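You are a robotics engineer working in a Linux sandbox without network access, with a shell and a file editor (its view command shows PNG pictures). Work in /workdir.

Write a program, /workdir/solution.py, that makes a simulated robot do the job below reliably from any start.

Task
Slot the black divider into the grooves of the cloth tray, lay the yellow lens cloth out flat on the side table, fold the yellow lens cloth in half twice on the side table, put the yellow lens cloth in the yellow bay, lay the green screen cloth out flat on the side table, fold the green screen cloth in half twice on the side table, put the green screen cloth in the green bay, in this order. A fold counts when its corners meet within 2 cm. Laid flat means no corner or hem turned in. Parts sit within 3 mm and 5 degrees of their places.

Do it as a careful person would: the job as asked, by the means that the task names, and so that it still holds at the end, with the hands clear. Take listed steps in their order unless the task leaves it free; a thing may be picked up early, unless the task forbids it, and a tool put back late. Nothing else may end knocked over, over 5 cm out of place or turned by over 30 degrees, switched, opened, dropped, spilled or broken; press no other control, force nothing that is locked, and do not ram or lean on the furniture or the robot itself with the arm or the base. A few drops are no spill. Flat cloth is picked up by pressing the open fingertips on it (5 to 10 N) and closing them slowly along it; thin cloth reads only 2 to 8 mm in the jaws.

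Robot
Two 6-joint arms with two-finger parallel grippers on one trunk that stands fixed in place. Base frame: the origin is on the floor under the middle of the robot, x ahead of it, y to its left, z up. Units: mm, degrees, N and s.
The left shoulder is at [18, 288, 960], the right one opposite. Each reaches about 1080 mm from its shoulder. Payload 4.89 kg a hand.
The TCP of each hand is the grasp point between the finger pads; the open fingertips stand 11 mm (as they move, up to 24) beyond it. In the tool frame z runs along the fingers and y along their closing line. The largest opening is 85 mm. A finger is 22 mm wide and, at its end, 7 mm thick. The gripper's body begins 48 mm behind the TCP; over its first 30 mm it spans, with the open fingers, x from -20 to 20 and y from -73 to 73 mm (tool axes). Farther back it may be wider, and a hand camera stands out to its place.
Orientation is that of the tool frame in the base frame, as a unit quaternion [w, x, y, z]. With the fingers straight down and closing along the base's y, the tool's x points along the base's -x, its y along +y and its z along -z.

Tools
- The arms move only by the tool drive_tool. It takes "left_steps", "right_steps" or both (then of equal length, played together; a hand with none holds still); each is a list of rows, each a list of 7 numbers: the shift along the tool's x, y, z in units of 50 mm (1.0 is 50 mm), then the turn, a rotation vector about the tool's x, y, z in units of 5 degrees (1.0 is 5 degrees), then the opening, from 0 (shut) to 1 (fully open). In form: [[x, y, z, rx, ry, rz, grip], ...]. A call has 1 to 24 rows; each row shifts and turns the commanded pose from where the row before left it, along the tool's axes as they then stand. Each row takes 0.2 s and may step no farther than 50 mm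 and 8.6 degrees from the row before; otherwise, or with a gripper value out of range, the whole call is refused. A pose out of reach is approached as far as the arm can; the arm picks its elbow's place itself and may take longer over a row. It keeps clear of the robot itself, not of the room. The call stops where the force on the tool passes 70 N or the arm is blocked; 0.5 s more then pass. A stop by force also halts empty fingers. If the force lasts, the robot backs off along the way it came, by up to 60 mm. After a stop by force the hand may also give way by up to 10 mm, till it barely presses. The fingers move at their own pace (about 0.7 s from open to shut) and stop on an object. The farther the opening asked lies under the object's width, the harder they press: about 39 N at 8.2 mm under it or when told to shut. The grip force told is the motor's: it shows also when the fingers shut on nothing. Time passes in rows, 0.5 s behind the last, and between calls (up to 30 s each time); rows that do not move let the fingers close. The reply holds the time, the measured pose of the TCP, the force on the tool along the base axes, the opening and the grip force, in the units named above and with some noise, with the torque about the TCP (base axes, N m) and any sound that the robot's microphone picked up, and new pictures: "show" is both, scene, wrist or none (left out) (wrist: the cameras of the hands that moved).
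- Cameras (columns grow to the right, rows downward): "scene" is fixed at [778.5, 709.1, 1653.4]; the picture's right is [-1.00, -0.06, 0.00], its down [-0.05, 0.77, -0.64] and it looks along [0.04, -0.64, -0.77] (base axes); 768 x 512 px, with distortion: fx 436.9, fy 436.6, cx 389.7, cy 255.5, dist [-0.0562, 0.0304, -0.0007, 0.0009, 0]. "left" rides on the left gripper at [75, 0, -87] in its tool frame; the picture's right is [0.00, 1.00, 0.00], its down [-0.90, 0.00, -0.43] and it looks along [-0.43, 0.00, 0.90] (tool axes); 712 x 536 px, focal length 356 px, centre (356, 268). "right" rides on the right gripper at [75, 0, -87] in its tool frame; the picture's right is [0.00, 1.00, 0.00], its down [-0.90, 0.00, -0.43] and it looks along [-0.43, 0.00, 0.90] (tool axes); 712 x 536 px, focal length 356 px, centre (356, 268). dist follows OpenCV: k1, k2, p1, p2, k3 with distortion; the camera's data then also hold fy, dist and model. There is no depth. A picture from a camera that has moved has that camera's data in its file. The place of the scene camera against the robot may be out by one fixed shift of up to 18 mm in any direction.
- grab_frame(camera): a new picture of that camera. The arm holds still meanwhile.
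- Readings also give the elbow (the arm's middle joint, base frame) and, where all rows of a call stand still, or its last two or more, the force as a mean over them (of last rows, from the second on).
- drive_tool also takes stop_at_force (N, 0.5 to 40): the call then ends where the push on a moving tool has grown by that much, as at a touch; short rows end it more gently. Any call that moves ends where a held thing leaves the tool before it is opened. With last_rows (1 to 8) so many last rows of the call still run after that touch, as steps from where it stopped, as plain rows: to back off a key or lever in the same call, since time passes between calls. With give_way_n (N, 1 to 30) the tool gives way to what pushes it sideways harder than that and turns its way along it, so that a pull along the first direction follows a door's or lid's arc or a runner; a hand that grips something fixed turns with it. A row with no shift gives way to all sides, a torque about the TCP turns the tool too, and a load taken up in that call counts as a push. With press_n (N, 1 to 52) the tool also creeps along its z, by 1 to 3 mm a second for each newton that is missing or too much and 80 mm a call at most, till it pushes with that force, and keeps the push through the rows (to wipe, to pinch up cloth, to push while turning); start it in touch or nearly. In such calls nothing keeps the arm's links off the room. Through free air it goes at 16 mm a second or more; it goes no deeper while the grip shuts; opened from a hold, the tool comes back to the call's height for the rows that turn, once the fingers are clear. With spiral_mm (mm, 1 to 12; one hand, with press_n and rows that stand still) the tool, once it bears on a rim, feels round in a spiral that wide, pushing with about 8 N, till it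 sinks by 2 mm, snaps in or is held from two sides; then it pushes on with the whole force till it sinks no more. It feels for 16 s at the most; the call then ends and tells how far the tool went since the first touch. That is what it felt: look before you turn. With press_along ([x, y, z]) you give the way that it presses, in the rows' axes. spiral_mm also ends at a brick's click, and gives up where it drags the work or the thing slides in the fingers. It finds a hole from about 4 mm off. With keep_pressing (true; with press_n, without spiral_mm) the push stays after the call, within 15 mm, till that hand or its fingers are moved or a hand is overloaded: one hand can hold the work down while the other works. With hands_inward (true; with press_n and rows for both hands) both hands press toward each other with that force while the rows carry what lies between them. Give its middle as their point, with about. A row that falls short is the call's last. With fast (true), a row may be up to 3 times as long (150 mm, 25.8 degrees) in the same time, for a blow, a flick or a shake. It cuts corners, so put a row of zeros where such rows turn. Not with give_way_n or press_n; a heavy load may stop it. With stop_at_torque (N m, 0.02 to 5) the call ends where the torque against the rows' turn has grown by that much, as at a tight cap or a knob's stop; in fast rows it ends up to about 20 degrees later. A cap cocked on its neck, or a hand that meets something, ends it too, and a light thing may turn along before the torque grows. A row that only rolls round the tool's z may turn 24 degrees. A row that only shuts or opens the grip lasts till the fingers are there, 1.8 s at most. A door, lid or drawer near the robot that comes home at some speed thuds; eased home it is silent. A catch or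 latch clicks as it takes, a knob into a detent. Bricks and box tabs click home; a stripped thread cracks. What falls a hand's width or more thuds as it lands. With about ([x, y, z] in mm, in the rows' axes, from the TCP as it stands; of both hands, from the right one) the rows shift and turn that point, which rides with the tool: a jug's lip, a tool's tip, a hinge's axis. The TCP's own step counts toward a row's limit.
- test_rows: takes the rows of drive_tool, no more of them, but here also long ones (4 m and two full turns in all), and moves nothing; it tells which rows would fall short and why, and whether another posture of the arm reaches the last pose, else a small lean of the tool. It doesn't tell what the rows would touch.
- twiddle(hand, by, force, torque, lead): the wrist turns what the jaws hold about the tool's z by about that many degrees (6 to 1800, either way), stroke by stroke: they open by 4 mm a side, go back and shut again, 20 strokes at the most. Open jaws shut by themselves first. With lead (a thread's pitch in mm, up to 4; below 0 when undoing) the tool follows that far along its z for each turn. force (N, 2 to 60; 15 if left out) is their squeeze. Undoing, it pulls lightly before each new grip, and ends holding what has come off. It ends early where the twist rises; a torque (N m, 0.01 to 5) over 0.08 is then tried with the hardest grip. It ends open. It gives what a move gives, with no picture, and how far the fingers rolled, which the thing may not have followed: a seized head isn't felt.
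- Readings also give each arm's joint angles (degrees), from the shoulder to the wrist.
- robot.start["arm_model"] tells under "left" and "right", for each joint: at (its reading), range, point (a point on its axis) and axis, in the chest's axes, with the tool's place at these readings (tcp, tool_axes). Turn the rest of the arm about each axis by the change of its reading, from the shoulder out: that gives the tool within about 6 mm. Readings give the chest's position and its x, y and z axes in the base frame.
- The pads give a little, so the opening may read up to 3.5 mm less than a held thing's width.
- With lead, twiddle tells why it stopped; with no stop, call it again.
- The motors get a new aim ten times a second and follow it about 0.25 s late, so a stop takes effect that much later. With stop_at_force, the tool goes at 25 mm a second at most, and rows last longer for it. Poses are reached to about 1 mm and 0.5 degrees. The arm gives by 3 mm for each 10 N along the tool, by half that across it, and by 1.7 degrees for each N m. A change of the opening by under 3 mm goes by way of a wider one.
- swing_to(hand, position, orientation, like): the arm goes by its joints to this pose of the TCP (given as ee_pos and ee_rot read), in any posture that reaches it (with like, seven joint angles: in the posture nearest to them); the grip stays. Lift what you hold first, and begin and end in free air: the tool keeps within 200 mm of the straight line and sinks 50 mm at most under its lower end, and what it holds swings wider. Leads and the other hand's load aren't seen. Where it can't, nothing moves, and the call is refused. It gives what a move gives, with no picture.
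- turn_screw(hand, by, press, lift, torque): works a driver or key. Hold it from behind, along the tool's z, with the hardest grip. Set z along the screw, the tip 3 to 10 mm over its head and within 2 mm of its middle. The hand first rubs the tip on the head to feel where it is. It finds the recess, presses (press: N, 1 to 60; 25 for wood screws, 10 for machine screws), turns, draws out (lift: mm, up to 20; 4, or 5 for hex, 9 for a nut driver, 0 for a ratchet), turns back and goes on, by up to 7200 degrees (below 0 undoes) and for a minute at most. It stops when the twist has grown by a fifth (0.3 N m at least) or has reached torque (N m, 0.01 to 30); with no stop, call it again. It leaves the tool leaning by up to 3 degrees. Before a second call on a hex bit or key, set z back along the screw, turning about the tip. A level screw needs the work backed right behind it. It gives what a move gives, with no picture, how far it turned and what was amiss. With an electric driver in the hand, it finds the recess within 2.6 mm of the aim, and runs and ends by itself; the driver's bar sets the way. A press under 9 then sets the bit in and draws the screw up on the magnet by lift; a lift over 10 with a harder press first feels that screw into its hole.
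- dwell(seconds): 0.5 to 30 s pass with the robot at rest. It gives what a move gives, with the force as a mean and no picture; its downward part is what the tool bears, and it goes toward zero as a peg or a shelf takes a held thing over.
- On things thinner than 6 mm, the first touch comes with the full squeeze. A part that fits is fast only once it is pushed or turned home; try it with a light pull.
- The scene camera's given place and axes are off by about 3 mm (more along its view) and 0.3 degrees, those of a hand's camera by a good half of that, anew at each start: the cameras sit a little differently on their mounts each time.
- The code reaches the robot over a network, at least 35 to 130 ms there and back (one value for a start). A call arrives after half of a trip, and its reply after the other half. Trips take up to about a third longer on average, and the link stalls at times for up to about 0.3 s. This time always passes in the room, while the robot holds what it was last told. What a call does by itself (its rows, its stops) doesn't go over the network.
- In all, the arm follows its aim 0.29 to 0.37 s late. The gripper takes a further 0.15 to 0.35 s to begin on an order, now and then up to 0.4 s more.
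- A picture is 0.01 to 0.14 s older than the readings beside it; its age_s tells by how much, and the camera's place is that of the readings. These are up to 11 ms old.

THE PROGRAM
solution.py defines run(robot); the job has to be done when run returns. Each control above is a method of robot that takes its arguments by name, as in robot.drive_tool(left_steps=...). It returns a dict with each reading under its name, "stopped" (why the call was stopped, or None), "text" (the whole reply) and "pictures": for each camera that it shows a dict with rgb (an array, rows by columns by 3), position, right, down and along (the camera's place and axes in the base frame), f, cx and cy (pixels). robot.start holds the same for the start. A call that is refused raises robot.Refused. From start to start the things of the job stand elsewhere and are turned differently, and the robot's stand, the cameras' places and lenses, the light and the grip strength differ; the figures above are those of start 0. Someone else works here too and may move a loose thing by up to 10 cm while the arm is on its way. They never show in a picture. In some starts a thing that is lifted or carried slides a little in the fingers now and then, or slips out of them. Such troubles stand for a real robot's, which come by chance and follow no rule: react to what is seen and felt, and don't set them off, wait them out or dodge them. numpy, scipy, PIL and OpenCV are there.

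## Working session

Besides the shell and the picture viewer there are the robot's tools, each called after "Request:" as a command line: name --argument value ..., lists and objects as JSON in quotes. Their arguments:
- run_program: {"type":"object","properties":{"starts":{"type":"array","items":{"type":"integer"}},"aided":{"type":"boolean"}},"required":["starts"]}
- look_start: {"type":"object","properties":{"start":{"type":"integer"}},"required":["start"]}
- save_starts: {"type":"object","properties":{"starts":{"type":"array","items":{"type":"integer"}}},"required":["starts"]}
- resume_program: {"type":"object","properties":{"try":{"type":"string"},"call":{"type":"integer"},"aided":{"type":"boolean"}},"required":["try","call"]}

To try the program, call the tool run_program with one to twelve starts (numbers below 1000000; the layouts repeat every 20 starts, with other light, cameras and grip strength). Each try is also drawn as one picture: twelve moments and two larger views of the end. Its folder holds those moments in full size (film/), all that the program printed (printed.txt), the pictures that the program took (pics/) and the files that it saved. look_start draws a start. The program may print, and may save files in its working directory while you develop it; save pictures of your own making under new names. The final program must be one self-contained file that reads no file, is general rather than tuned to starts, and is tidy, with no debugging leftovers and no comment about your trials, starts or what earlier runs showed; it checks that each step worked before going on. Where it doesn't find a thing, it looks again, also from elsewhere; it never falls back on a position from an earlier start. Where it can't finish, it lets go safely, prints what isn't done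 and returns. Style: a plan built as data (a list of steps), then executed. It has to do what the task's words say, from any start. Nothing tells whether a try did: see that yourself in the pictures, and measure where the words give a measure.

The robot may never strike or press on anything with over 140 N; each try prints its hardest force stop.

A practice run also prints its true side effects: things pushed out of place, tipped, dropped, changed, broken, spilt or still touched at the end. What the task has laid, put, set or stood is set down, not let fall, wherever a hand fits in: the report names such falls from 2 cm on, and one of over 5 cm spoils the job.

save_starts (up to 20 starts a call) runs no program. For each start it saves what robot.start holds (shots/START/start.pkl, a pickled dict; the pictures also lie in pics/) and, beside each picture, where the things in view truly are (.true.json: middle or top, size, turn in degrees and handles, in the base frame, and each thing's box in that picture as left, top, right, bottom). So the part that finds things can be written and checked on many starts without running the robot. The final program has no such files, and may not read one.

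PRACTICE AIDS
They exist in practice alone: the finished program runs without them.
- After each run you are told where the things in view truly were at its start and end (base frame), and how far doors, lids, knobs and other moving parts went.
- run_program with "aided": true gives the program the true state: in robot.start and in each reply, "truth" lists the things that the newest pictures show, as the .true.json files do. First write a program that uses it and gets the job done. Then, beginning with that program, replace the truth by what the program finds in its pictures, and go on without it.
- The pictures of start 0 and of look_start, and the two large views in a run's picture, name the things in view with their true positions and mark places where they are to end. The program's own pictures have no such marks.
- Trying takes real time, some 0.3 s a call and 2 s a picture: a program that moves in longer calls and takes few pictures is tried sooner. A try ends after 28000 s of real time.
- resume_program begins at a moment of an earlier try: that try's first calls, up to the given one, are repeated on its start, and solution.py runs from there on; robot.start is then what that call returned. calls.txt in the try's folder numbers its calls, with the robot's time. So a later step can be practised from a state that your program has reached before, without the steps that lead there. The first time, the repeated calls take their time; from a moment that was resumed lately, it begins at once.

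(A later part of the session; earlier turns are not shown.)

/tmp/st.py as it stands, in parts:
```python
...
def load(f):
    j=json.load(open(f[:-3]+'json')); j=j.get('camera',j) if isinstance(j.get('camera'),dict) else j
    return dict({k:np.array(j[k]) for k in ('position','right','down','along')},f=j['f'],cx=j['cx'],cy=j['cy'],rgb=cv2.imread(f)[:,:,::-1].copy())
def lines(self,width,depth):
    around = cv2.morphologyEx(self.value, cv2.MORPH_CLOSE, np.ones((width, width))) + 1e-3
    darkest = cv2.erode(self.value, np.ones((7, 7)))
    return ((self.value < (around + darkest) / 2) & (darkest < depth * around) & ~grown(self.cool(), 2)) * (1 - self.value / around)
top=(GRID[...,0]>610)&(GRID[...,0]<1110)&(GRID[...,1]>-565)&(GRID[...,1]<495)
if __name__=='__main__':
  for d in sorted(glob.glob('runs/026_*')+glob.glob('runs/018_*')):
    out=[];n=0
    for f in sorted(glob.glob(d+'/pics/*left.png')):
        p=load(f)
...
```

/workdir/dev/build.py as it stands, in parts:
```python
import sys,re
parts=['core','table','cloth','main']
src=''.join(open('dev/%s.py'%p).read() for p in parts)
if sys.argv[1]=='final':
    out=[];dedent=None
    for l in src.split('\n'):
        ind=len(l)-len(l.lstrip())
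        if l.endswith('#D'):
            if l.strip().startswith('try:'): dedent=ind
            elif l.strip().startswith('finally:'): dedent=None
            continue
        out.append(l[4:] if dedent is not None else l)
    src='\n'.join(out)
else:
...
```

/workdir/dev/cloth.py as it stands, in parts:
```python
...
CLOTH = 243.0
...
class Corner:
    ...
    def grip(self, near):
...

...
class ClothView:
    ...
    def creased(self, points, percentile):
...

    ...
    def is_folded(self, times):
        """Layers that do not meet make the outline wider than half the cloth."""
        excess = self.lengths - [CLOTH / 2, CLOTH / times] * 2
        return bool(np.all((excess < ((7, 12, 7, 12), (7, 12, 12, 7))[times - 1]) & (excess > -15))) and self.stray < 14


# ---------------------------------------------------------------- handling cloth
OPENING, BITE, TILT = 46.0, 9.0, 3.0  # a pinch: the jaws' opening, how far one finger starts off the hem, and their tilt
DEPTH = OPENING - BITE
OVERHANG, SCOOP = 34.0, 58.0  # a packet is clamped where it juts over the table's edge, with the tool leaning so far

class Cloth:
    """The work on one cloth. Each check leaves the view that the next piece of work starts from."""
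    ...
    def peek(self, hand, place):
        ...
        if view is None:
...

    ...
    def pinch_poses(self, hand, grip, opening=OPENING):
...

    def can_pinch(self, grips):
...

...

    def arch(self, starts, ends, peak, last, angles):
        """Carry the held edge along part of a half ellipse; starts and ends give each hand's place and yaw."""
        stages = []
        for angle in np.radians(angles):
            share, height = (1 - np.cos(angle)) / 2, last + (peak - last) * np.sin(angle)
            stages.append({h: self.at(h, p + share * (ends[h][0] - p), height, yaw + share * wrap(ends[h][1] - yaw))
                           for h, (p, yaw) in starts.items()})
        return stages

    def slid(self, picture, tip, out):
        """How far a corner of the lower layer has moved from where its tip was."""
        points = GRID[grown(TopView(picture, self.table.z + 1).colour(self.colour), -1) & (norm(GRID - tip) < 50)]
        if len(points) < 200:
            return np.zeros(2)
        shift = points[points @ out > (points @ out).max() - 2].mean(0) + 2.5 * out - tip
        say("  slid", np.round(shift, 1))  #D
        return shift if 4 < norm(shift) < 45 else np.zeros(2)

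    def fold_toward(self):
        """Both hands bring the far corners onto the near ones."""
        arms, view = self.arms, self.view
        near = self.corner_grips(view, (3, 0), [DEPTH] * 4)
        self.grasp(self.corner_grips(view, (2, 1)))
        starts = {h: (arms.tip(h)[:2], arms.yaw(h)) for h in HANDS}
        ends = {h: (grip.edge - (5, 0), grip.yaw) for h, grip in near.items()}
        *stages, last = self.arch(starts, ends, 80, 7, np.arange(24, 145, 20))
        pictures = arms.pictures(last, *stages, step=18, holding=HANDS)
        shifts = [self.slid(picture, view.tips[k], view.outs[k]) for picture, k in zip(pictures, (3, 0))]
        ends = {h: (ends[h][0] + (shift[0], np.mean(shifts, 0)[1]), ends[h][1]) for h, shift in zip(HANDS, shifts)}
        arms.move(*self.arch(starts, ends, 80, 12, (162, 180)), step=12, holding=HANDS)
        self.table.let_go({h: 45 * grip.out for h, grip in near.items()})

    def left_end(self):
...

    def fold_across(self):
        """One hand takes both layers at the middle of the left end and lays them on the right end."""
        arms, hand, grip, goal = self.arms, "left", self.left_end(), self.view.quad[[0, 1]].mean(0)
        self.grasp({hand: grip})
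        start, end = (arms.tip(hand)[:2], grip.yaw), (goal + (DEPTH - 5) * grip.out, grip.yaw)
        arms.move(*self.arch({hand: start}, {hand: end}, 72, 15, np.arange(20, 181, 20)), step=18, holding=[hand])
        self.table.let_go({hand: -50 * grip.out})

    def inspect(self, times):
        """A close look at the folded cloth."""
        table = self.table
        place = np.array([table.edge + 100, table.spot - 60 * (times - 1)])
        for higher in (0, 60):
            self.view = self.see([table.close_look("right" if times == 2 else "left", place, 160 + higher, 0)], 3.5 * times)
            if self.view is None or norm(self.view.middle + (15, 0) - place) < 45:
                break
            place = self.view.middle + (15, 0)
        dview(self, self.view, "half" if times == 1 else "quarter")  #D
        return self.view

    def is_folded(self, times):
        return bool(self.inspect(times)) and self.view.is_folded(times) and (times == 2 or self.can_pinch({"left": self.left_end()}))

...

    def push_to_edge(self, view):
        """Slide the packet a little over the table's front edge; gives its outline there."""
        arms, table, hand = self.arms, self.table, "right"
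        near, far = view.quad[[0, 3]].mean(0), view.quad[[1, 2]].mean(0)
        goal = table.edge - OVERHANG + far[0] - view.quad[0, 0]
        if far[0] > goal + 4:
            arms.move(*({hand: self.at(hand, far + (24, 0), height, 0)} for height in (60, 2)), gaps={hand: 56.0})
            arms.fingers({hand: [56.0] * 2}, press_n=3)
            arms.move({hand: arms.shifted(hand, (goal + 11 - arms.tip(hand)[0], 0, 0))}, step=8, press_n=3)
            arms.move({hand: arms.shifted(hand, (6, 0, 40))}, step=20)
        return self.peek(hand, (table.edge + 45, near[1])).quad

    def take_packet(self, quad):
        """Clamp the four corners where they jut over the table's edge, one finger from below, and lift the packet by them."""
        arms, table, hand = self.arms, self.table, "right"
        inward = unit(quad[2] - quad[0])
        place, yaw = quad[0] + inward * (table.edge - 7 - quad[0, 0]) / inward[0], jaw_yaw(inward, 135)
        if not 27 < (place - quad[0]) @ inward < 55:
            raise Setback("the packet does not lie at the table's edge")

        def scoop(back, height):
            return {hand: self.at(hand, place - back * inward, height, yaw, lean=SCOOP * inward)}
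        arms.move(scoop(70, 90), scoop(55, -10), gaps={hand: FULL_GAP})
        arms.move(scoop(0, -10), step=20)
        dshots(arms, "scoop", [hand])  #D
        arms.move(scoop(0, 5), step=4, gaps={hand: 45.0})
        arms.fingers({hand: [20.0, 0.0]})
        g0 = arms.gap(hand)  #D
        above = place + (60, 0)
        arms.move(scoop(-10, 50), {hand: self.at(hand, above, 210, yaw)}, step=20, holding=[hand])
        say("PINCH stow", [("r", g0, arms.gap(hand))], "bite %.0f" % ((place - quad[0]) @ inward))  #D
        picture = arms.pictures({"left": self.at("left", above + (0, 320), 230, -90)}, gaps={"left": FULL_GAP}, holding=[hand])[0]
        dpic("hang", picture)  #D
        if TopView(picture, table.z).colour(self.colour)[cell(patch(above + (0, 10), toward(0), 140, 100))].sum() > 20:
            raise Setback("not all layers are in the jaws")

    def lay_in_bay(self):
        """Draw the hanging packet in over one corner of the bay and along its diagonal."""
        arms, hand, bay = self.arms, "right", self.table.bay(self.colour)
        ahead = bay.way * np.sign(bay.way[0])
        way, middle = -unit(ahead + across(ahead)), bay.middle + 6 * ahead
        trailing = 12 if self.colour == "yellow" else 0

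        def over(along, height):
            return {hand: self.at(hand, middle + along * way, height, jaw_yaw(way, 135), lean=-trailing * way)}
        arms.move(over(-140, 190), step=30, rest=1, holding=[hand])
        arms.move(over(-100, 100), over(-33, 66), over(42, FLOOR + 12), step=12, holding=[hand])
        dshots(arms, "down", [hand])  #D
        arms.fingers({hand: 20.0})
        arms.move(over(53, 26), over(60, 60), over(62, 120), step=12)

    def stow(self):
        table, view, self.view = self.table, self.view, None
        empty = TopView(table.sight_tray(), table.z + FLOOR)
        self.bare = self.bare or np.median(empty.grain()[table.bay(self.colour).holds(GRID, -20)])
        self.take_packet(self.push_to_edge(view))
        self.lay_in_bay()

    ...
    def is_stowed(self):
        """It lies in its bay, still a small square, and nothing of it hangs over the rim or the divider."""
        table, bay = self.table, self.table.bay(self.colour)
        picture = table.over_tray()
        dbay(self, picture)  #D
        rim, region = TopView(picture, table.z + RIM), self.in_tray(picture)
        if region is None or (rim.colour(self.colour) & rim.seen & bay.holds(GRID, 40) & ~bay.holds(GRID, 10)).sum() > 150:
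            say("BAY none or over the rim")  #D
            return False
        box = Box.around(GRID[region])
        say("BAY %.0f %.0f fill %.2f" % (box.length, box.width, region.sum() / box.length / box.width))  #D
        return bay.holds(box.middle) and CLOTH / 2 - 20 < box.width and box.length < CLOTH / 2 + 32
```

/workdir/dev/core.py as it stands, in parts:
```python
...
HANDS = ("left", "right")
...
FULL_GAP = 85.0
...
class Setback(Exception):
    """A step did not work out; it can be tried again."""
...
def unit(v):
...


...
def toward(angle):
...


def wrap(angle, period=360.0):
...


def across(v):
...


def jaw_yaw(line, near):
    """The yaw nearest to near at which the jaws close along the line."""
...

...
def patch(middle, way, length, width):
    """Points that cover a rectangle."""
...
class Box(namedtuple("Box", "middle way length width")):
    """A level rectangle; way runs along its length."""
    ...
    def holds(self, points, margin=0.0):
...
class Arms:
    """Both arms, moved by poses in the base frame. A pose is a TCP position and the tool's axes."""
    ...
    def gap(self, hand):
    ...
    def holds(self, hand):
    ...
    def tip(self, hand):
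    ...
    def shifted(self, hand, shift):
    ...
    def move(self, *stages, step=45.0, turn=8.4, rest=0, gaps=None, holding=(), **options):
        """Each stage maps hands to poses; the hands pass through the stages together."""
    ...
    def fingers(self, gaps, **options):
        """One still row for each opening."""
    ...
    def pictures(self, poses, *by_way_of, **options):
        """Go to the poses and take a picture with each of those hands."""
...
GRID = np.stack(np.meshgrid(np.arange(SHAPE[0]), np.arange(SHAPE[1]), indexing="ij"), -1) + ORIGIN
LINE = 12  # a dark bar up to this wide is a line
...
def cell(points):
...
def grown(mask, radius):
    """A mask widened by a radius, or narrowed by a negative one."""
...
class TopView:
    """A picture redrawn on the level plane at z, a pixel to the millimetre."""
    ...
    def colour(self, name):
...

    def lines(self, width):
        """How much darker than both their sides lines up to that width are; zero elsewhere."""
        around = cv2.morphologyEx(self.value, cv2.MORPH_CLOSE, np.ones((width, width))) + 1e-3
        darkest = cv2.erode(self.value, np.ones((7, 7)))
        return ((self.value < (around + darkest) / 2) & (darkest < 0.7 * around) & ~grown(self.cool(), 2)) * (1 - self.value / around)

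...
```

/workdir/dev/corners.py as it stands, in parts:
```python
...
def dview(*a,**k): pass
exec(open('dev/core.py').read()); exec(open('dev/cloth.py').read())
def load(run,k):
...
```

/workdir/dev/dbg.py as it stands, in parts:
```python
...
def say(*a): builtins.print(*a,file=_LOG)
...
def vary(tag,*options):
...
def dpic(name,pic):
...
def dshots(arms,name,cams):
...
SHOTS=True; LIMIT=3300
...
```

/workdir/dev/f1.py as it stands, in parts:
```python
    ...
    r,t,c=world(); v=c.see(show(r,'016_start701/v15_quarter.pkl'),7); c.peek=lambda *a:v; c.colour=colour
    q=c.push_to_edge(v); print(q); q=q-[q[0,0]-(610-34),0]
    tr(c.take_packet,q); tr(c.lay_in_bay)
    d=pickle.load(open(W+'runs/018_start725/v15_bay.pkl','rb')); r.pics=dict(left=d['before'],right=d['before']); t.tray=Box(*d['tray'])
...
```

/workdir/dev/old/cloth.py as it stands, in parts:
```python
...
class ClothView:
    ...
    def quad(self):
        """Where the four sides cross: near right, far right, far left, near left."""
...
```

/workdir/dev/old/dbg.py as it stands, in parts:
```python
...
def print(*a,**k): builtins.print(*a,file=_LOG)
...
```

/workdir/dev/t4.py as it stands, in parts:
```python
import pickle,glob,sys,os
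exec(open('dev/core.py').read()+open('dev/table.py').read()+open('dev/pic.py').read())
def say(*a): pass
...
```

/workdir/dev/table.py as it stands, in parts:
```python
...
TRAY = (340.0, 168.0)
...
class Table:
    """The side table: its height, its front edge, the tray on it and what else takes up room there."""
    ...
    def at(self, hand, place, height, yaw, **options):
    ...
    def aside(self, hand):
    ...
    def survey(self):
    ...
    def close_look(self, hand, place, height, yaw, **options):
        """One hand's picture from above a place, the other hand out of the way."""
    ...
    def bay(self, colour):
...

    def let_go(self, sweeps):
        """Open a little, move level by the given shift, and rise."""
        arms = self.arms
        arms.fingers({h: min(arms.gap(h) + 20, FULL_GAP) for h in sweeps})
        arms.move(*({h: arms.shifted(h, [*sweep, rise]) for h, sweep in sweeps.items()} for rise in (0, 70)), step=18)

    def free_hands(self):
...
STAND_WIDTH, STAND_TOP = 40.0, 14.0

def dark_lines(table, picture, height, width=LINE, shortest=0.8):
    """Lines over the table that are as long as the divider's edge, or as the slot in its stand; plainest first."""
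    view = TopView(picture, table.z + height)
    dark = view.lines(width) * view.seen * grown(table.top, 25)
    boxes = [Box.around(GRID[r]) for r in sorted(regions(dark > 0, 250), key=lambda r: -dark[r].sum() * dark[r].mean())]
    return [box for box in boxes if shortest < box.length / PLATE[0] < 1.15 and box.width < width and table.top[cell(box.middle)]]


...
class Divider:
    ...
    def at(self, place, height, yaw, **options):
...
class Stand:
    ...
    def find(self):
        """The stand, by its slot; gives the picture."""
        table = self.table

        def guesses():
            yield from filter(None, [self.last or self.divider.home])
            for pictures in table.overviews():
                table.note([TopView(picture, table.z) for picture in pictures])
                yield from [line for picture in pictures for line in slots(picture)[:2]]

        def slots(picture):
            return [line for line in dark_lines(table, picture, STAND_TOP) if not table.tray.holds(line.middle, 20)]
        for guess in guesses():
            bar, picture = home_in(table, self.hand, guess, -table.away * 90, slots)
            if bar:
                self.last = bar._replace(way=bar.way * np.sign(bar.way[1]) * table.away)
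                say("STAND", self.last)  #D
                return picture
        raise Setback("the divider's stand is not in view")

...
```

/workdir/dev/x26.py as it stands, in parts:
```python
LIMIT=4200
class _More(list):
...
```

```bash
cd /workdir && cp dev/cloth.py dev/old/cloth_026.py && cp dev/table.py dev/old/table_026.py && python - <<'E'
def sub(f,pairs):
    s=open(f).read()
    for a,b in pairs:
        assert s.count(a)==1,(f,a,s.count(a)); s=s.replace(a,b)
    open(f,'w').write(s)
def between(f,a,b,new):
    s=open(f).read(); i=s.index(a); j=s.index(b,i); open(f,'w').write(s[:i]+new+s[j:])
sub('dev/core.py',[('def lines(self, width):','def lines(self, width, faintest):'),('(darkest < 0.7 * around)','(darkest < faintest * around)')])
sub('dev/table.py',[('def dark_lines(table, picture, height, width=LINE, shortest=0.8):','def dark_lines(table, picture, height, width=LINE, shortest=0.8, faintest=0.7):'),
 ('view.lines(width) *','view.lines(width, faintest) *'),
 ('''            return [line for line in dark_lines(table, picture, STAND_TOP) if not table.tray.holds(line.middle, 20)]
''','''            saturation = TopView(picture, table.z + STAND_TOP).saturation

            def tint(line, aside):
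                return np.median(saturation[cell(patch(line.middle + aside * across(line.way), line.way, 120, 6))])
            return [line for line in dark_lines(table, picture, STAND_TOP, faintest=0.84) if not table.tray.holds(line.middle, 20)
                    and max(tint(line, 11), tint(line, -11)) < 0.8 * max(tint(line, 34), tint(line, -34))]
'''),
 ('"""The stand, by its slot; gives the picture."""','"""The stand, by its slot, which has grey on both sides; gives the picture."""'),
 ('''    def let_go(self, sweeps):
        """Open a little, move level by the given shift, and rise."""
        arms = self.arms
        arms.fingers({h: min(arms.gap(h) + 20, FULL_GAP) for h in sweeps})
        arms.move(*({h: arms.shifted(h, [*sweep, rise]) for h, sweep in sweeps.items()} for rise in (0, 70)), step=18)
''','''    def let_go(self, sweeps, wider=20, climb=0):
        """Open a little, move aside by the given shift, and rise."""
        arms = self.arms
        arms.fingers({h: min(arms.gap(h) + wider, FULL_GAP) for h in sweeps})
        if wider < 20: dshots(arms, "open", sweeps)  #D
        arms.move(*({h: arms.shifted(h, [*sweep, rise]) for h, sweep in sweeps.items()} for rise in (climb, 70)), step=18)
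''')])
sub('dev/cloth.py',[
 ('''        excess = self.lengths - [CLOTH / 2, CLOTH / times] * 2
        return bool(np.all((excess < ((7, 12, 7, 12), (7, 12, 12, 7))[times - 1]) & (excess > -15))) and self.stray < 14
''','''        excess = self.lengths - [CLOTH / 2, CLOTH / times] * 2
        fits = np.all((excess < ((4.5, 12, 4.5, 12), (6, 12, 12, 6.5))[times - 1]) & (excess > -9))
        return bool(fits) and self.stray < 12 and (times == 2 or self.creased(GRID[grown(self.region, -14)], 99.5) < 7)
'''),
 ('OVERHANG, SCOOP = 34.0, 58.0','OVERHANG, SCOOP = 30.0, 58.0')])
between('dev/cloth.py','    def arch(self','    def slid(self','''    def arch(self, starts, ends, peak, last, angles, leans=None):
        """Carry the held edge along part of a half ellipse; starts and ends give each hand's place and yaw."""
        stages = []
        for angle in np.radians(angles):
            share, height = (1 - np.cos(angle)) / 2, last + (peak - last) * np.sin(angle)
            stages.append({h: self.at(h, p + share * (ends[h][0] - p), height, yaw + share * wrap(ends[h][1] - yaw),
                                      lean=leans[h] * share ** 4 if leans else (0, 0)) for h, (p, yaw) in starts.items()})
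        return stages

''')
sub('dev/cloth.py',[('''        arms.move(*self.arch(starts, ends, 80, 12, (162, 180)), step=12, holding=HANDS)
        self.table.let_go({h: 45 * grip.out for h, grip in near.items()})
''','''        lean, sweep, climb = vary("F", (45, 36, 36), (45, 42, 0), (60, 40, 22))  #D
        leans = {h: -lean * grip.out for h, grip in near.items()}
        arms.move(*self.arch(starts, ends, 80, 16, (156, 168, 180), leans), step=12, holding=HANDS)
        self.table.let_go({h: sweep * grip.out for h, grip in near.items()}, 12, climb)
'''),
('''arms, hand, grip, goal = self.arms, "left", self.left_end()''','''arms, hand, grip, goal = self.arms, "right", self.left_end()'''),
('''        arms.move(*self.arch({hand: start}, {hand: end}, 72, 15, np.arange(20, 181, 20)), step=18, holding=[hand])
        self.table.let_go({hand: -50 * grip.out})
''','''        lean, sweep, climb = vary("G", (45, 36, 36), (45, 46, 0))  #D
        arms.move(*self.arch({hand: start}, {hand: end}, 72, 21, np.arange(20, 181, 20), {hand: lean * grip.out}), step=18, holding=[hand])
        self.table.let_go({hand: -sweep * grip.out}, 12, climb)
'''),
('table.close_look("right" if times == 2 else "left", place,','table.close_look("right", place,'),
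('self.can_pinch({"left": self.left_end()})','self.can_pinch({"right": self.left_end()})'),
('return bay.holds(box.middle) and CLOTH / 2 - 20 < box.width and box.length < CLOTH / 2 + 32',
 'square = CLOTH / 2 - 8 < box.width and box.length < CLOTH / 2 + 30 and region.sum() > 0.73 * box.length * box.width\n        return square and bay.holds(box.middle)'),
('self.take_packet(self.push_to_edge(view))','self.take_packet(*self.push_to_edge(view))')])
between('dev/cloth.py','    def push_to_edge','    def lay_in_bay','''    def push_to_edge(self, view):
        """Slide the packet a little over the table's front edge; gives its four corners' place, but for the droop, and its diagonal."""
        arms, table, hand = self.arms, self.table, "right"
        for _ in range(4):
            far, way = view.quad[[1, 2]].mean(0), unit(view.quad[1] + view.quad[2] - view.quad[0] - view.quad[3])
            corners = view.quad[1] - (CLOTH / 2 - 2) * way
            push = corners[0] - table.edge + OVERHANG
            say("  push %.1f" % push)  #D
            if push < 6:
                return corners, unit(way + across(way))
            arms.move(*({hand: self.at(hand, far + (24, 0), height, 0)} for height in (60, 2)), gaps={hand: 56.0})
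            arms.fingers({hand: [56.0] * 2}, press_n=3)
            arms.move({hand: arms.shifted(hand, (far[0] + 10 - push - arms.tip(hand)[0], 0, 0))}, step=8, press_n=3)
            arms.move({hand: arms.shifted(hand, (6, 0, 40))}, step=20)
            view = self.peek(hand, (table.edge + 45, far[1]))
        raise Setback("the packet does not slide to the table's edge")

    def take_packet(self, corners, inward):
        """The lower finger rises along the table's side and gathers the drooping layers; the packet is lifted by its four corners."""
        arms, table, hand, yaw = self.arms, self.table, "right", jaw_yaw(inward, 135)
        lower = corners + inward * (table.edge - 12.5 - corners[0]) / inward[0] + (0, 8)
        place = lower + 33 * inward

        def scoop(back, height):
            return {hand: self.at(hand, place - back * inward, height, yaw, lean=SCOOP * inward)}
        arms.move(scoop(90, 90), scoop(70, -7), gaps={hand: FULL_GAP})
        arms.move(scoop(0, -7), step=16)
        arms.move(scoop(0, 24), step=6)
        dshots(arms, "scoop", [hand])  #D
        arms.fingers({hand: [55.0, 25.0, 0.0]})
        dshots(arms, "clamp", [hand])  #D
        g0 = arms.gap(hand)  #D
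        above = place + (45, 0)
        arms.move(scoop(-10, 60), {hand: self.at(hand, above, 210, yaw)}, step=20, holding=[hand])
        say("PINCH stow", [("r", g0, arms.gap(hand))])  #D
        picture = arms.pictures({"left": self.at("left", above + (0, 320), 230, -90)}, gaps={"left": FULL_GAP}, holding=[hand])[0]
        dpic("hang", picture)  #D
        if TopView(picture, table.z).colour(self.colour)[cell(patch(above - (0, 15), toward(0), 220, 130))].sum() > 150:
            raise Setback("not all layers are in the jaws")

''')
E
cat > dev/x27d.py <<'E'
def run(robot):
    t=Table(Arms(robot)); t.survey(); t.z+=75; c=Cloth(t,'yellow'); arms=t.arms; Arms.holds=lambda s,h:True; global SHOTS; SHOTS=False
    Cloth.slid=lambda *a:np.zeros(2)
    def grasp(self,grips,opening=OPENING):
        idle={h:t.aside(h) for h in HANDS if h not in grips}
        arms.move({**{h:self.pinch_poses(h,g)[1] for h,g in grips.items()},**idle},gaps=dict.fromkeys(grips,0.0))
    Cloth.grasp=grasp
    import types
    for k,(ang,dy) in enumerate(((0,0),(12,-40),(-12,30))):
        w=toward(ang); m=np.array([750,t.spot+dy]); q=np.array([m+121*(a*w+b*across(w)) for a,b in((-1,-1),(1,-1),(1,1),(-1,1))])
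        V=lambda q:types.SimpleNamespace(quad=q,tips=q,outs=[unit(unit(q[k]-q[k-1])+unit(q[k]-q[k-3])) for k in range(4)])
        globals()['vary']=lambda tag,*o:o[-1]
        for f in (lambda:(setattr(c,'view',V(q)),c.fold_toward(),c.inspect(1)),
                  lambda:(setattr(c,'view',V(np.array([q[0],(q[0]+q[1])/2,(q[2]+q[3])/2,q[3]]))),c.fold_across(),c.inspect(2)),
                  lambda:c.take_packet(np.array([t.edge-30,q[0,1]]),toward(45+ang))):
            say('PART',k)
            try: f()
            except Setback as e: say('SETBACK',e)
        arms.move({h:t.aside(h) for h in HANDS})
E
python dev/build.py dev dev/x27d.py && python dev/lint.py; cat > /tmp/st2.py <<'E'
exec(open('/tmp/st.py').read().split("if __name__")[0])
t=Table(None); t.z=740.; t.top=top; t.tray=Box(np.array([820.,-457]),np.array([1.,0]),*TRAY)
for d in sorted(glob.glob('runs/026_*')+glob.glob('runs/018_*')):
    out=[]
    for f in sorted(glob.glob(d+'/pics/*left.png')):
        p=load(f)
        if abs(p['position'][2]-1001)<4 and len(out)<3:
            sat=TopView(p,754).saturation
            tint=lambda l,a:np.median(sat[cell(patch(l.middle+a*across(l.way),l.way,120,6))])
            out.append(' '.join('%.0f:%.2f'%(l.length,max(tint(l,11),tint(l,-11))/max(tint(l,34),tint(l,-34))) for l in dark_lines(t,p,14,faintest=.84) if not t.tray.holds(l.middle,20)))
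    print(d[-3:],' | '.join(out))
E
python /tmp/st2.py
```

```text
1584 lines
unused ['traceback', 'dtruth']
longest line 258
720 
721 161:0.36 159:1.01 | 161:0.36 130:0.73
722 159:0.31 156:0.98 | 160:0.30 140:1.05
723 160:0.33 157:0.81 | 160:0.32 156:0.82
724 162:0.34 161:1.02 | 161:0.31 136:1.04 | 162:0.31 160:1.03
725 160:0.41 158:1.02 147:1.01 | 159:0.42 137:0.76 | 159:0.41 158:0.76
726 162:0.40 161:1.04 | 161:0.40 159:0.91 | 162:0.38 159:0.95
727 162:0.30 158:0.63 | 162:0.29 160:0.64
728 162:0.34 162:1.00 150:1.03 | 162:0.30 160:1.05 | 162:0.29
729 162:0.28 159:1.04 | 160:0.29 157:1.07 | 161:0.29 140:1.06
730 161:0.36 163:1.05 | 161:0.36 156:0.92 | 162:0.35 158:1.02
731 162:0.34 162:1.02 | 162:0.32 159:1.07 | 162:0.30
820 162:0.17 162:1.01 | 163:0.17 160:0.59 | 162:0.17 160:0.59
821 160:0.39 158:0.88 | 160:0.39 145:0.87 | 160:0.39 137:0.92
822 161:0.34 | 161:0.34 159:1.00 | 161:0.20 128:0.99
823 163:0.18 160:0.88 | 163:0.17 161:0.82
824 162:0.39 161:1.02 | 162:0.38 | 161:0.38 157:1.04
825 162:0.18 160:1.01 159:1.02 | 162:0.19 159:0.54 | 162:0.19 155:0.54
826 161:0.40 161:1.03 | 161:0.40 156:0.74 | 161:0.40 158:0.74
827 162:0.04 158:0.47 | 161:0.04 159:0.47
828 161:0.37 160:1.00 | 161:0.38 159:0.74 | 161:0.37 159:0.74
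829 161:0.22 159:0.57 | 161:0.21 158:0.58
830 159:0.24 | 159:0.24 | 159:0.29 159:1.03
831 161:0.16 161:1.05 | 161:0.17 160:0.53 | 160:0.17 159:0.54
```

```bash
cd /workdir && sed -i 's/< 0.8 \* max(tint(line, 34)/< 0.6 * max(tint(line, 34)/' dev/table.py && python dev/build.py dev dev/x27d.py
```

```text
1584 lines
```

Request:
run_program --starts '[820]'

```text
start 820: the program ran to its end; ended at 188 s after 65 calls; force stops 0; side effects: none; picture: runs/027_start820/film.png
truly, at the start (base frame, mm): black divider middle [698.0, -177.0, 767.0], turned -90.0 degrees; yellow lens cloth middle [875.0, 17.0, 759.0]; side table top [860.0, -35.0, 740.0], turned 0.0 degrees; yellow bay top [734.0, -455.0, 744.0], turned -90.0 degrees; green screen cloth middle [827.0, -300.0, 757.0]; green bay top [905.0, -455.0, 744.0], turned -90.0 degrees; cloth tray middle [820.0, -455.0, 760.0], turned -90.0 degrees; divider stand middle [698.0, -176.0, 747.0], turned -90.0 degrees
truly, at the end (base frame, mm): black divider middle [698.0, -177.0, 767.0], turned -90.0 degrees; yellow lens cloth middle [875.0, 17.0, 759.0]; side table top [860.0, -35.0, 740.0], turned 0.0 degrees; yellow bay top [734.0, -455.0, 744.0], turned -90.0 degrees; green screen cloth middle [827.0, -300.0, 757.0]; green bay top [905.0, -455.0, 744.0], turned -90.0 degrees; cloth tray middle [820.0, -455.0, 760.0], turned -90.0 degrees; divider stand middle [698.0, -176.0, 747.0], turned -90.0 degrees; microfibre cloth middle [861.0, 271.0, 743.0]
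```

```bash
cd /workdir; grep -n "PART\|SETBACK\|||\|STOP" runs/027_start820/log.txt | cut -c1-260; awk '/^#/{for(i=1;i<=NF;i++) if($i ~ /^e[0-9]+$/ && substr($i,2)+0>6) print}' runs/027_start820/log.txt | cut -c1-150
```

```text
4:#3 t15 clk 9.8 L[16] [642, -63, 764] e24 F[-0.4, 0.2, 0.1] g0.1 STOP stopped in row 12 (left hand): the force on the tool changed by as muc
8:PART 0
17:PART 0
25:PART 0
34:PART 1
43:PART 1
51:PART 1
60:PART 2
69:PART 2
77:PART 2
#3 t15 clk 9.8 L[16] [642, -63, 764] e24 F[-0.4, 0.2, 0.1] g0.1 STOP stopped in row 12 (left hand): the force on the tool changed by as muc
#4 t17 clk 11.3 L[4] [641, -63, 764] e24 F[-0.3, 1.4, 2.6] g0.1
```

```bash
cd /workdir && sed -i 's/^LIMIT=4200/LIMIT=3300/' dev/x26.py && python dev/build.py dev dev/x26.py && sed -i "s/q=c.push_to_edge(v); print(q); q=q-\[q\[0,0\]-(610-34),0\]/tr(c.push_to_edge,v)/; s/tr(c.take_packet,q)/tr(c.take_packet,np.array([580.,-190]),toward(45))/" dev/f1.py && python dev/f1.py 2>&1 | grep -v '^#' | grep -i "error\|Trace\|SB\|True\|False"
```

```text
1578 lines
SB push_to_edge the packet does not slide to the table's edge
SB take_packet not all layers are in the jaws
SB stow the packet does not slide to the table's edge
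23.0 True [ 735.48982304 -449.66781422]
SB push_to_edge the packet does not slide to the table's edge
SB stow the packet does not slide to the table's edge
SB find_in_tray the green cloth is not in view
32.0 False None
SB fetch the green cloth is not in view
True
False
False
True
```

Request:
run_program --starts '[832,833,834,835,836,837,838,839,840,841,842,843]'

```text
start 832: the program ran to its end; ended at 1126 s after 442 calls; force stops 0; side effects: none; picture: runs/028_start832/film.png
truly, at the start (base frame, mm): black divider middle [698.0, -210.0, 767.0], turned -109.0 degrees; yellow lens cloth middle [875.0, 17.0, 759.0]; side table top [860.0, -35.0, 740.0], turned 0.0 degrees; yellow bay top [734.0, -455.0, 744.0], turned -90.0 degrees; green screen cloth middle [827.0, -300.0, 757.0]; green bay top [905.0, -455.0, 744.0], turned -90.0 degrees; cloth tray middle [820.0, -455.0, 760.0], turned -90.0 degrees; divider stand middle [699.0, -209.0, 747.0], turned -109.0 degrees
truly, at the end (base frame, mm): black divider middle [821.0, -457.0, 767.0], turned -90.0 degrees; yellow lens cloth middle [740.0, -446.0, 762.0]; side table top [860.0, -35.0, 740.0], turned 0.0 degrees; yellow bay top [735.0, -458.0, 744.0], turned -90.0 degrees; green screen cloth middle [753.0, -290.0, 747.0]; green bay top [906.0, -458.0, 744.0], turned -90.0 degrees; cloth tray middle [820.0, -458.0, 760.0], turned -90.0 degrees; divider stand middle [702.0, -210.0, 747.0], turned -110.0 degrees; microfibre cloth middle [861.0, 271.0, 743.0]
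Not done: put the green cloth in the green bay

start 833: the program ran to its end; ended at 1245 s after 471 calls; force stops 0; side effects: none; picture: runs/028_start833/film.png
truly, at the start (base frame, mm): black divider middle [673.0, -210.0, 767.0], turned -77.0 degrees; yellow lens cloth middle [875.0, 17.0, 759.0]; side table top [860.0, -35.0, 740.0], turned 0.0 degrees; yellow bay top [734.0, -455.0, 744.0], turned -90.0 degrees; green screen cloth middle [827.0, -300.0, 757.0]; green bay top [905.0, -455.0, 744.0], turned -90.0 degrees; divider stand middle [672.0, -209.0, 747.0], turned -77.0 degrees; microfibre cloth middle [861.0, 271.0, 743.0]; cloth tray middle [820.0, -455.0, 760.0], turned -90.0 degrees
truly, at the end (base frame, mm): black divider middle [820.0, -458.0, 767.0], turned -90.0 degrees; yellow lens cloth middle [734.0, -468.0, 751.0]; side table top [860.0, -35.0, 740.0], turned 0.0 degrees; yellow bay top [734.0, -457.0, 744.0], turned -90.0 degrees; green screen cloth middle [773.0, -123.0, 745.0]; green bay top [905.0, -458.0, 744.0], turned -90.0 degrees; divider stand middle [673.0, -209.0, 747.0], turned -77.0 degrees; cloth tray middle [820.0, -457.0, 760.0], turned -90.0 degrees; microfibre cloth middle [861.0, 271.0, 743.0]
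Not done: lay the green cloth out flat; fold the green cloth in half; fold the green cloth in half again; put the green cloth in the green bay

start 834: the program ran to its end; ended at 1282 s after 496 calls; force stops 0; side effects: none; picture: runs/028_start834/film.png
truly, at the start (base frame, mm): black divider middle [721.0, -204.0, 767.0], turned -102.0 degrees; yellow lens cloth middle [875.0, 17.0, 759.0]; side table top [860.0, -35.0, 740.0], turned 0.0 degrees; yellow bay top [734.0, -455.0, 744.0], turned -90.0 degrees; green screen cloth middle [827.0, -300.0, 757.0]; green bay top [905.0, -455.0, 744.0], turned -90.0 degrees; divider stand middle [722.0, -203.0, 747.0], turned -102.0 degrees; cloth tray middle [820.0, -455.0, 760.0], turned -90.0 degrees
truly, at the end (base frame, mm): black divider middle [821.0, -457.0, 767.0], turned -90.0 degrees; yellow lens cloth middle [737.0, -477.0, 750.0]; side table top [860.0, -35.0, 740.0], turned 0.0 degrees; yellow bay top [735.0, -457.0, 744.0], turned -90.0 degrees; green screen cloth middle [801.0, -120.0, 747.0]; green bay top [906.0, -457.0, 744.0], turned -90.0 degrees; cloth tray middle [821.0, -457.0, 760.0], turned -90.0 degrees; divider stand middle [724.0, -204.0, 747.0], turned -101.0 degrees; microfibre cloth middle [861.0, 271.0, 743.0]
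Not done: lay the green cloth out flat; fold the green cloth in half; fold the green cloth in half again; put the green cloth in the green bay

start 835: the program ran to its end; ended at 1461 s after 579 calls; force stops 0; side effects: lens cloth on the floor; picture: runs/028_start835/film.png
truly, at the start (base frame, mm): black divider middle [736.0, -168.0, 767.0], turned -88.0 degrees; yellow lens cloth middle [875.0, 17.0, 759.0]; side table top [860.0, -35.0, 740.0], turned 0.0 degrees; yellow bay top [734.0, -455.0, 744.0], turned -90.0 degrees; green screen cloth middle [827.0, -300.0, 757.0]; green bay top [905.0, -455.0, 744.0], turned -90.0 degrees; divider stand middle [736.0, -167.0, 747.0], turned -88.0 degrees; cloth tray middle [820.0, -455.0, 760.0], turned -90.0 degrees
truly, at the end (base frame, mm): black divider middle [820.0, -467.0, 767.0], turned -90.0 degrees; yellow lens cloth middle [571.0, 134.0, 13.0]; side table top [860.0, -35.0, 740.0], turned 0.0 degrees; yellow bay top [735.0, -466.0, 744.0], turned -90.0 degrees; green screen cloth middle [853.0, -298.0, 754.0]; green bay top [906.0, -466.0, 744.0], turned -90.0 degrees; cloth tray middle [820.0, -466.0, 760.0], turned -90.0 degrees; microfibre cloth middle [861.0, 271.0, 743.0]; divider stand middle [732.0, -170.0, 747.0], turned -88.0 degrees
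Not done: lay the yellow cloth out flat; fold the yellow cloth in half; fold the yellow cloth in half again; put the yellow cloth in the yellow bay; lay the green cloth out flat; fold the green cloth in half; fold the green cloth in half again; put the green cloth in the green bay

start 836: the program ran to its end; ended at 1316 s after 510 calls; force stops 0; side effects: none; picture: runs/028_start836/film.png
truly, at the start (base frame, mm): black divider middle [733.0, -211.0, 767.0], turned -91.0 degrees; yellow lens cloth middle [875.0, 17.0, 759.0]; side table top [860.0, -35.0, 740.0], turned 0.0 degrees; yellow bay top [734.0, -455.0, 744.0], turned -90.0 degrees; green screen cloth middle [828.0, -299.0, 757.0]; green bay top [905.0, -455.0, 744.0], turned -90.0 degrees; cloth tray middle [820.0, -455.0, 760.0], turned -90.0 degrees; divider stand middle [733.0, -210.0, 747.0], turned -91.0 degrees; microfibre cloth middle [861.0, 271.0, 743.0]
truly, at the end (base frame, mm): black divider middle [821.0, -460.0, 767.0], turned -90.0 degrees; yellow lens cloth middle [733.0, -469.0, 752.0]; side table top [860.0, -35.0, 740.0], turned 0.0 degrees; yellow bay top [735.0, -459.0, 744.0], turned -90.0 degrees; green screen cloth middle [855.0, -77.0, 749.0]; green bay top [906.0, -459.0, 744.0], turned -90.0 degrees; cloth tray middle [820.0, -459.0, 760.0], turned -90.0 degrees; divider stand middle [730.0, -211.0, 747.0], turned -91.0 degrees; microfibre cloth middle [861.0, 271.0, 743.0]
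Not done: lay the green cloth out flat; fold the green cloth in half; fold the green cloth in half again; put the green cloth in the green bay

start 837: the program ran to its end; ended at 1227 s after 471 calls; force stops 0; side effects: none; picture: runs/028_start837/film.png
truly, at the start (base frame, mm): black divider middle [648.0, -209.0, 767.0], turned -90.0 degrees; yellow lens cloth middle [875.0, 17.0, 759.0]; side table top [860.0, -35.0, 740.0], turned 0.0 degrees; yellow bay top [734.0, -455.0, 744.0], turned -90.0 degrees; green screen cloth middle [827.0, -300.0, 757.0]; green bay top [905.0, -455.0, 744.0], turned -90.0 degrees; cloth tray middle [820.0, -455.0, 760.0], turned -90.0 degrees; divider stand middle [647.0, -208.0, 747.0], turned -90.0 degrees
truly, at the end (base frame, mm): black divider middle [820.0, -456.0, 767.0], turned -90.0 degrees; yellow lens cloth middle [831.0, -88.0, 746.0]; side table top [860.0, -35.0, 740.0], turned 0.0 degrees; yellow bay top [734.0, -455.0, 744.0], turned -90.0 degrees; green screen cloth middle [840.0, -301.0, 756.0]; green bay top [905.0, -455.0, 744.0], turned -90.0 degrees; divider stand middle [644.0, -208.0, 747.0], turned -90.0 degrees; cloth tray middle [820.0, -455.0, 760.0], turned -90.0 degrees; microfibre cloth middle [861.0, 271.0, 743.0]
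Not done: lay the yellow cloth out flat; fold the yellow cloth in half; fold the yellow cloth in half again; put the yellow cloth in the yellow bay; lay the green cloth out flat; fold the green cloth in half; fold the green cloth in half again; put the green cloth in the green bay

start 838: the program ran to its end; ended at 1210 s after 447 calls; force stops 0; side effects: none; picture: runs/028_start838/film.png
truly, at the start (base frame, mm): black divider middle [698.0, -186.0, 767.0], turned -77.0 degrees; yellow lens cloth middle [875.0, 17.0, 759.0]; side table top [860.0, -35.0, 740.0], turned 0.0 degrees; yellow bay top [734.0, -455.0, 744.0], turned -90.0 degrees; green screen cloth middle [827.0, -300.0, 757.0]; green bay top [905.0, -455.0, 744.0], turned -90.0 degrees; divider stand middle [698.0, -184.0, 747.0], turned -77.0 degrees
truly, at the end (base frame, mm): black divider middle [820.0, -458.0, 767.0], turned -90.0 degrees; yellow lens cloth middle [757.0, -297.0, 750.0]; side table top [860.0, -35.0, 740.0], turned 0.0 degrees; yellow bay top [734.0, -457.0, 744.0], turned -90.0 degrees; green screen cloth middle [858.0, -316.0, 758.0]; green bay top [905.0, -457.0, 744.0], turned -90.0 degrees; cloth tray middle [820.0, -457.0, 760.0], turned -90.0 degrees; divider stand middle [695.0, -185.0, 747.0], turned -77.0 degrees; microfibre cloth middle [861.0, 271.0, 743.0]
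Not done: put the yellow cloth in the yellow bay; lay the green cloth out flat; fold the green cloth in half; fold the green cloth in half again; put the green cloth in the green bay

start 839: the program ran to its end; ended at 1263 s after 453 calls; force stops 0; side effects: none; picture: runs/028_start839/film.png
truly, at the start (base frame, mm): black divider middle [662.0, -204.0, 767.0], turned -100.0 degrees; yellow lens cloth middle [875.0, 17.0, 759.0]; side table top [860.0, -35.0, 740.0], turned 0.0 degrees; yellow bay top [734.0, -455.0, 744.0], turned -90.0 degrees; green screen cloth middle [827.0, -300.0, 757.0]; green bay top [905.0, -455.0, 744.0], turned -90.0 degrees; divider stand middle [663.0, -203.0, 747.0], turned -100.0 degrees; cloth tray middle [820.0, -455.0, 760.0], turned -90.0 degrees
truly, at the end (base frame, mm): black divider middle [820.0, -458.0, 767.0], turned -90.0 degrees; yellow lens cloth middle [775.0, -76.0, 746.0]; side table top [860.0, -35.0, 740.0], turned 0.0 degrees; yellow bay top [735.0, -457.0, 744.0], turned -90.0 degrees; green screen cloth middle [848.0, -298.0, 754.0]; green bay top [906.0, -457.0, 744.0], turned -90.0 degrees; divider stand middle [664.0, -203.0, 747.0], turned -101.0 degrees; cloth tray middle [820.0, -457.0, 760.0], turned -90.0 degrees; microfibre cloth middle [860.0, 271.0, 743.0]
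Not done: lay the yellow cloth out flat; fold the yellow cloth in half; fold the yellow cloth in half again; put the yellow cloth in the yellow bay; lay the green cloth out flat; fold the green cloth in half; fold the green cloth in half again; put the green cloth in the green bay

start 840: the program ran to its end; ended at 1245 s after 489 calls; force stops 0; side effects: none; picture: runs/028_start840/film.png
truly, at the start (base frame, mm): black divider middle [698.0, -177.0, 767.0], turned -90.0 degrees; yellow lens cloth middle [875.0, 17.0, 759.0]; side table top [860.0, -35.0, 740.0], turned 0.0 degrees; yellow bay top [734.0, -455.0, 744.0], turned -90.0 degrees; green screen cloth middle [827.0, -300.0, 757.0]; green bay top [905.0, -455.0, 744.0], turned -90.0 degrees; cloth tray middle [820.0, -455.0, 760.0], turned -90.0 degrees; divider stand middle [698.0, -176.0, 747.0], turned -90.0 degrees
truly, at the end (base frame, mm): black divider middle [820.0, -458.0, 767.0], turned -90.0 degrees; yellow lens cloth middle [735.0, -464.0, 749.0]; side table top [860.0, -35.0, 740.0], turned 0.0 degrees; yellow bay top [735.0, -458.0, 744.0], turned -90.0 degrees; green screen cloth middle [804.0, -122.0, 745.0]; green bay top [906.0, -457.0, 744.0], turned -90.0 degrees; cloth tray middle [820.0, -458.0, 760.0], turned -90.0 degrees; divider stand middle [694.0, -176.0, 747.0], turned -90.0 degrees; microfibre cloth middle [861.0, 271.0, 743.0]
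Not done: lay the green cloth out flat; fold the green cloth in half; fold the green cloth in half again; put the green cloth in the green bay

start 841: the program ran to its end; ended at 1272 s after 505 calls; force stops 0; side effects: none; picture: runs/028_start841/film.png
truly, at the start (base frame, mm): black divider middle [661.0, -270.0, 767.0], turned -90.0 degrees; yellow lens cloth middle [875.0, 17.0, 759.0]; side table top [860.0, -35.0, 740.0], turned 0.0 degrees; yellow bay top [734.0, -455.0, 744.0], turned -90.0 degrees; green screen cloth middle [827.0, -300.0, 757.0]; green bay top [905.0, -455.0, 744.0], turned -90.0 degrees; divider stand middle [661.0, -269.0, 747.0], turned -90.0 degrees
truly, at the end (base frame, mm): black divider middle [820.0, -458.0, 767.0], turned -90.0 degrees; yellow lens cloth middle [729.0, -464.0, 751.0]; side table top [860.0, -35.0, 740.0], turned 0.0 degrees; yellow bay top [735.0, -457.0, 744.0], turned -90.0 degrees; green screen cloth middle [897.0, -467.0, 751.0]; green bay top [906.0, -457.0, 744.0], turned -90.0 degrees; divider stand middle [663.0, -269.0, 747.0], turned -90.0 degrees; cloth tray middle [820.0, -457.0, 760.0], turned -90.0 degrees; microfibre cloth middle [861.0, 271.0, 743.0]
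All steps are done and checked.

start 842: the program ran to its end; ended at 1611 s after 636 calls; force stops 0; side effects: screen cloth on the floor; picture: runs/028_start842/film.png
truly, at the start (base frame, mm): black divider middle [659.0, -268.0, 767.0], turned -87.0 degrees; yellow lens cloth middle [875.0, 17.0, 759.0]; side table top [860.0, -35.0, 740.0], turned 0.0 degrees; yellow bay top [734.0, -455.0, 744.0], turned -90.0 degrees; green screen cloth middle [827.0, -300.0, 757.0]; green bay top [905.0, -455.0, 744.0], turned -90.0 degrees; microfibre cloth middle [861.0, 271.0, 743.0]; divider stand middle [659.0, -267.0, 747.0], turned -87.0 degrees; cloth tray middle [820.0, -455.0, 760.0], turned -90.0 degrees
truly, at the end (base frame, mm): black divider middle [820.0, -460.0, 767.0], turned -90.0 degrees; yellow lens cloth middle [734.0, -472.0, 752.0]; side table top [860.0, -35.0, 740.0], turned 0.0 degrees; yellow bay top [735.0, -459.0, 744.0], turned -90.0 degrees; green screen cloth middle [567.0, 236.0, 12.0]; green bay top [906.0, -459.0, 744.0], turned -90.0 degrees; divider stand middle [656.0, -266.0, 747.0], turned -87.0 degrees; cloth tray middle [820.0, -459.0, 760.0], turned -90.0 degrees; microfibre cloth middle [861.0, 271.0, 743.0]
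Not done: lay the green cloth out flat; fold the green cloth in half; fold the green cloth in half again; put the green cloth in the green bay

start 843: the program ran to its end; ended at 1289 s after 487 calls; force stops 0; side effects: none; picture: runs/028_start843/film.png
truly, at the start (base frame, mm): black divider middle [667.0, -257.0, 767.0], turned -94.0 degrees; yellow lens cloth middle [875.0, 17.0, 759.0]; side table top [860.0, -35.0, 740.0], turned 0.0 degrees; yellow bay top [734.0, -455.0, 744.0], turned -90.0 degrees; green screen cloth middle [827.0, -300.0, 757.0]; green bay top [905.0, -455.0, 744.0], turned -90.0 degrees; cloth tray middle [820.0, -455.0, 760.0], turned -90.0 degrees; divider stand middle [667.0, -256.0, 747.0], turned -94.0 degrees; microfibre cloth middle [861.0, 271.0, 743.0]; orange cell middle [323.0, -790.0, 754.0], turned 180.0 degrees; cell rest middle [323.0, -790.0, 745.0], turned 180.0 degrees
truly, at the end (base frame, mm): black divider middle [820.0, -460.0, 767.0], turned -90.0 degrees; yellow lens cloth middle [736.0, -459.0, 751.0]; side table top [860.0, -35.0, 740.0], turned 0.0 degrees; yellow bay top [734.0, -459.0, 744.0], turned -90.0 degrees; green screen cloth middle [784.0, -27.0, 743.0]; green bay top [905.0, -460.0, 744.0], turned -90.0 degrees; divider stand middle [668.0, -256.0, 747.0], turned -93.0 degrees; cloth tray middle [819.0, -459.0, 760.0], turned -90.0 degrees; microfibre cloth middle [861.0, 270.0, 743.0]
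Not done: lay the green cloth out flat; fold the green cloth in half; fold the green cloth in half again; put the green cloth in the green bay
```

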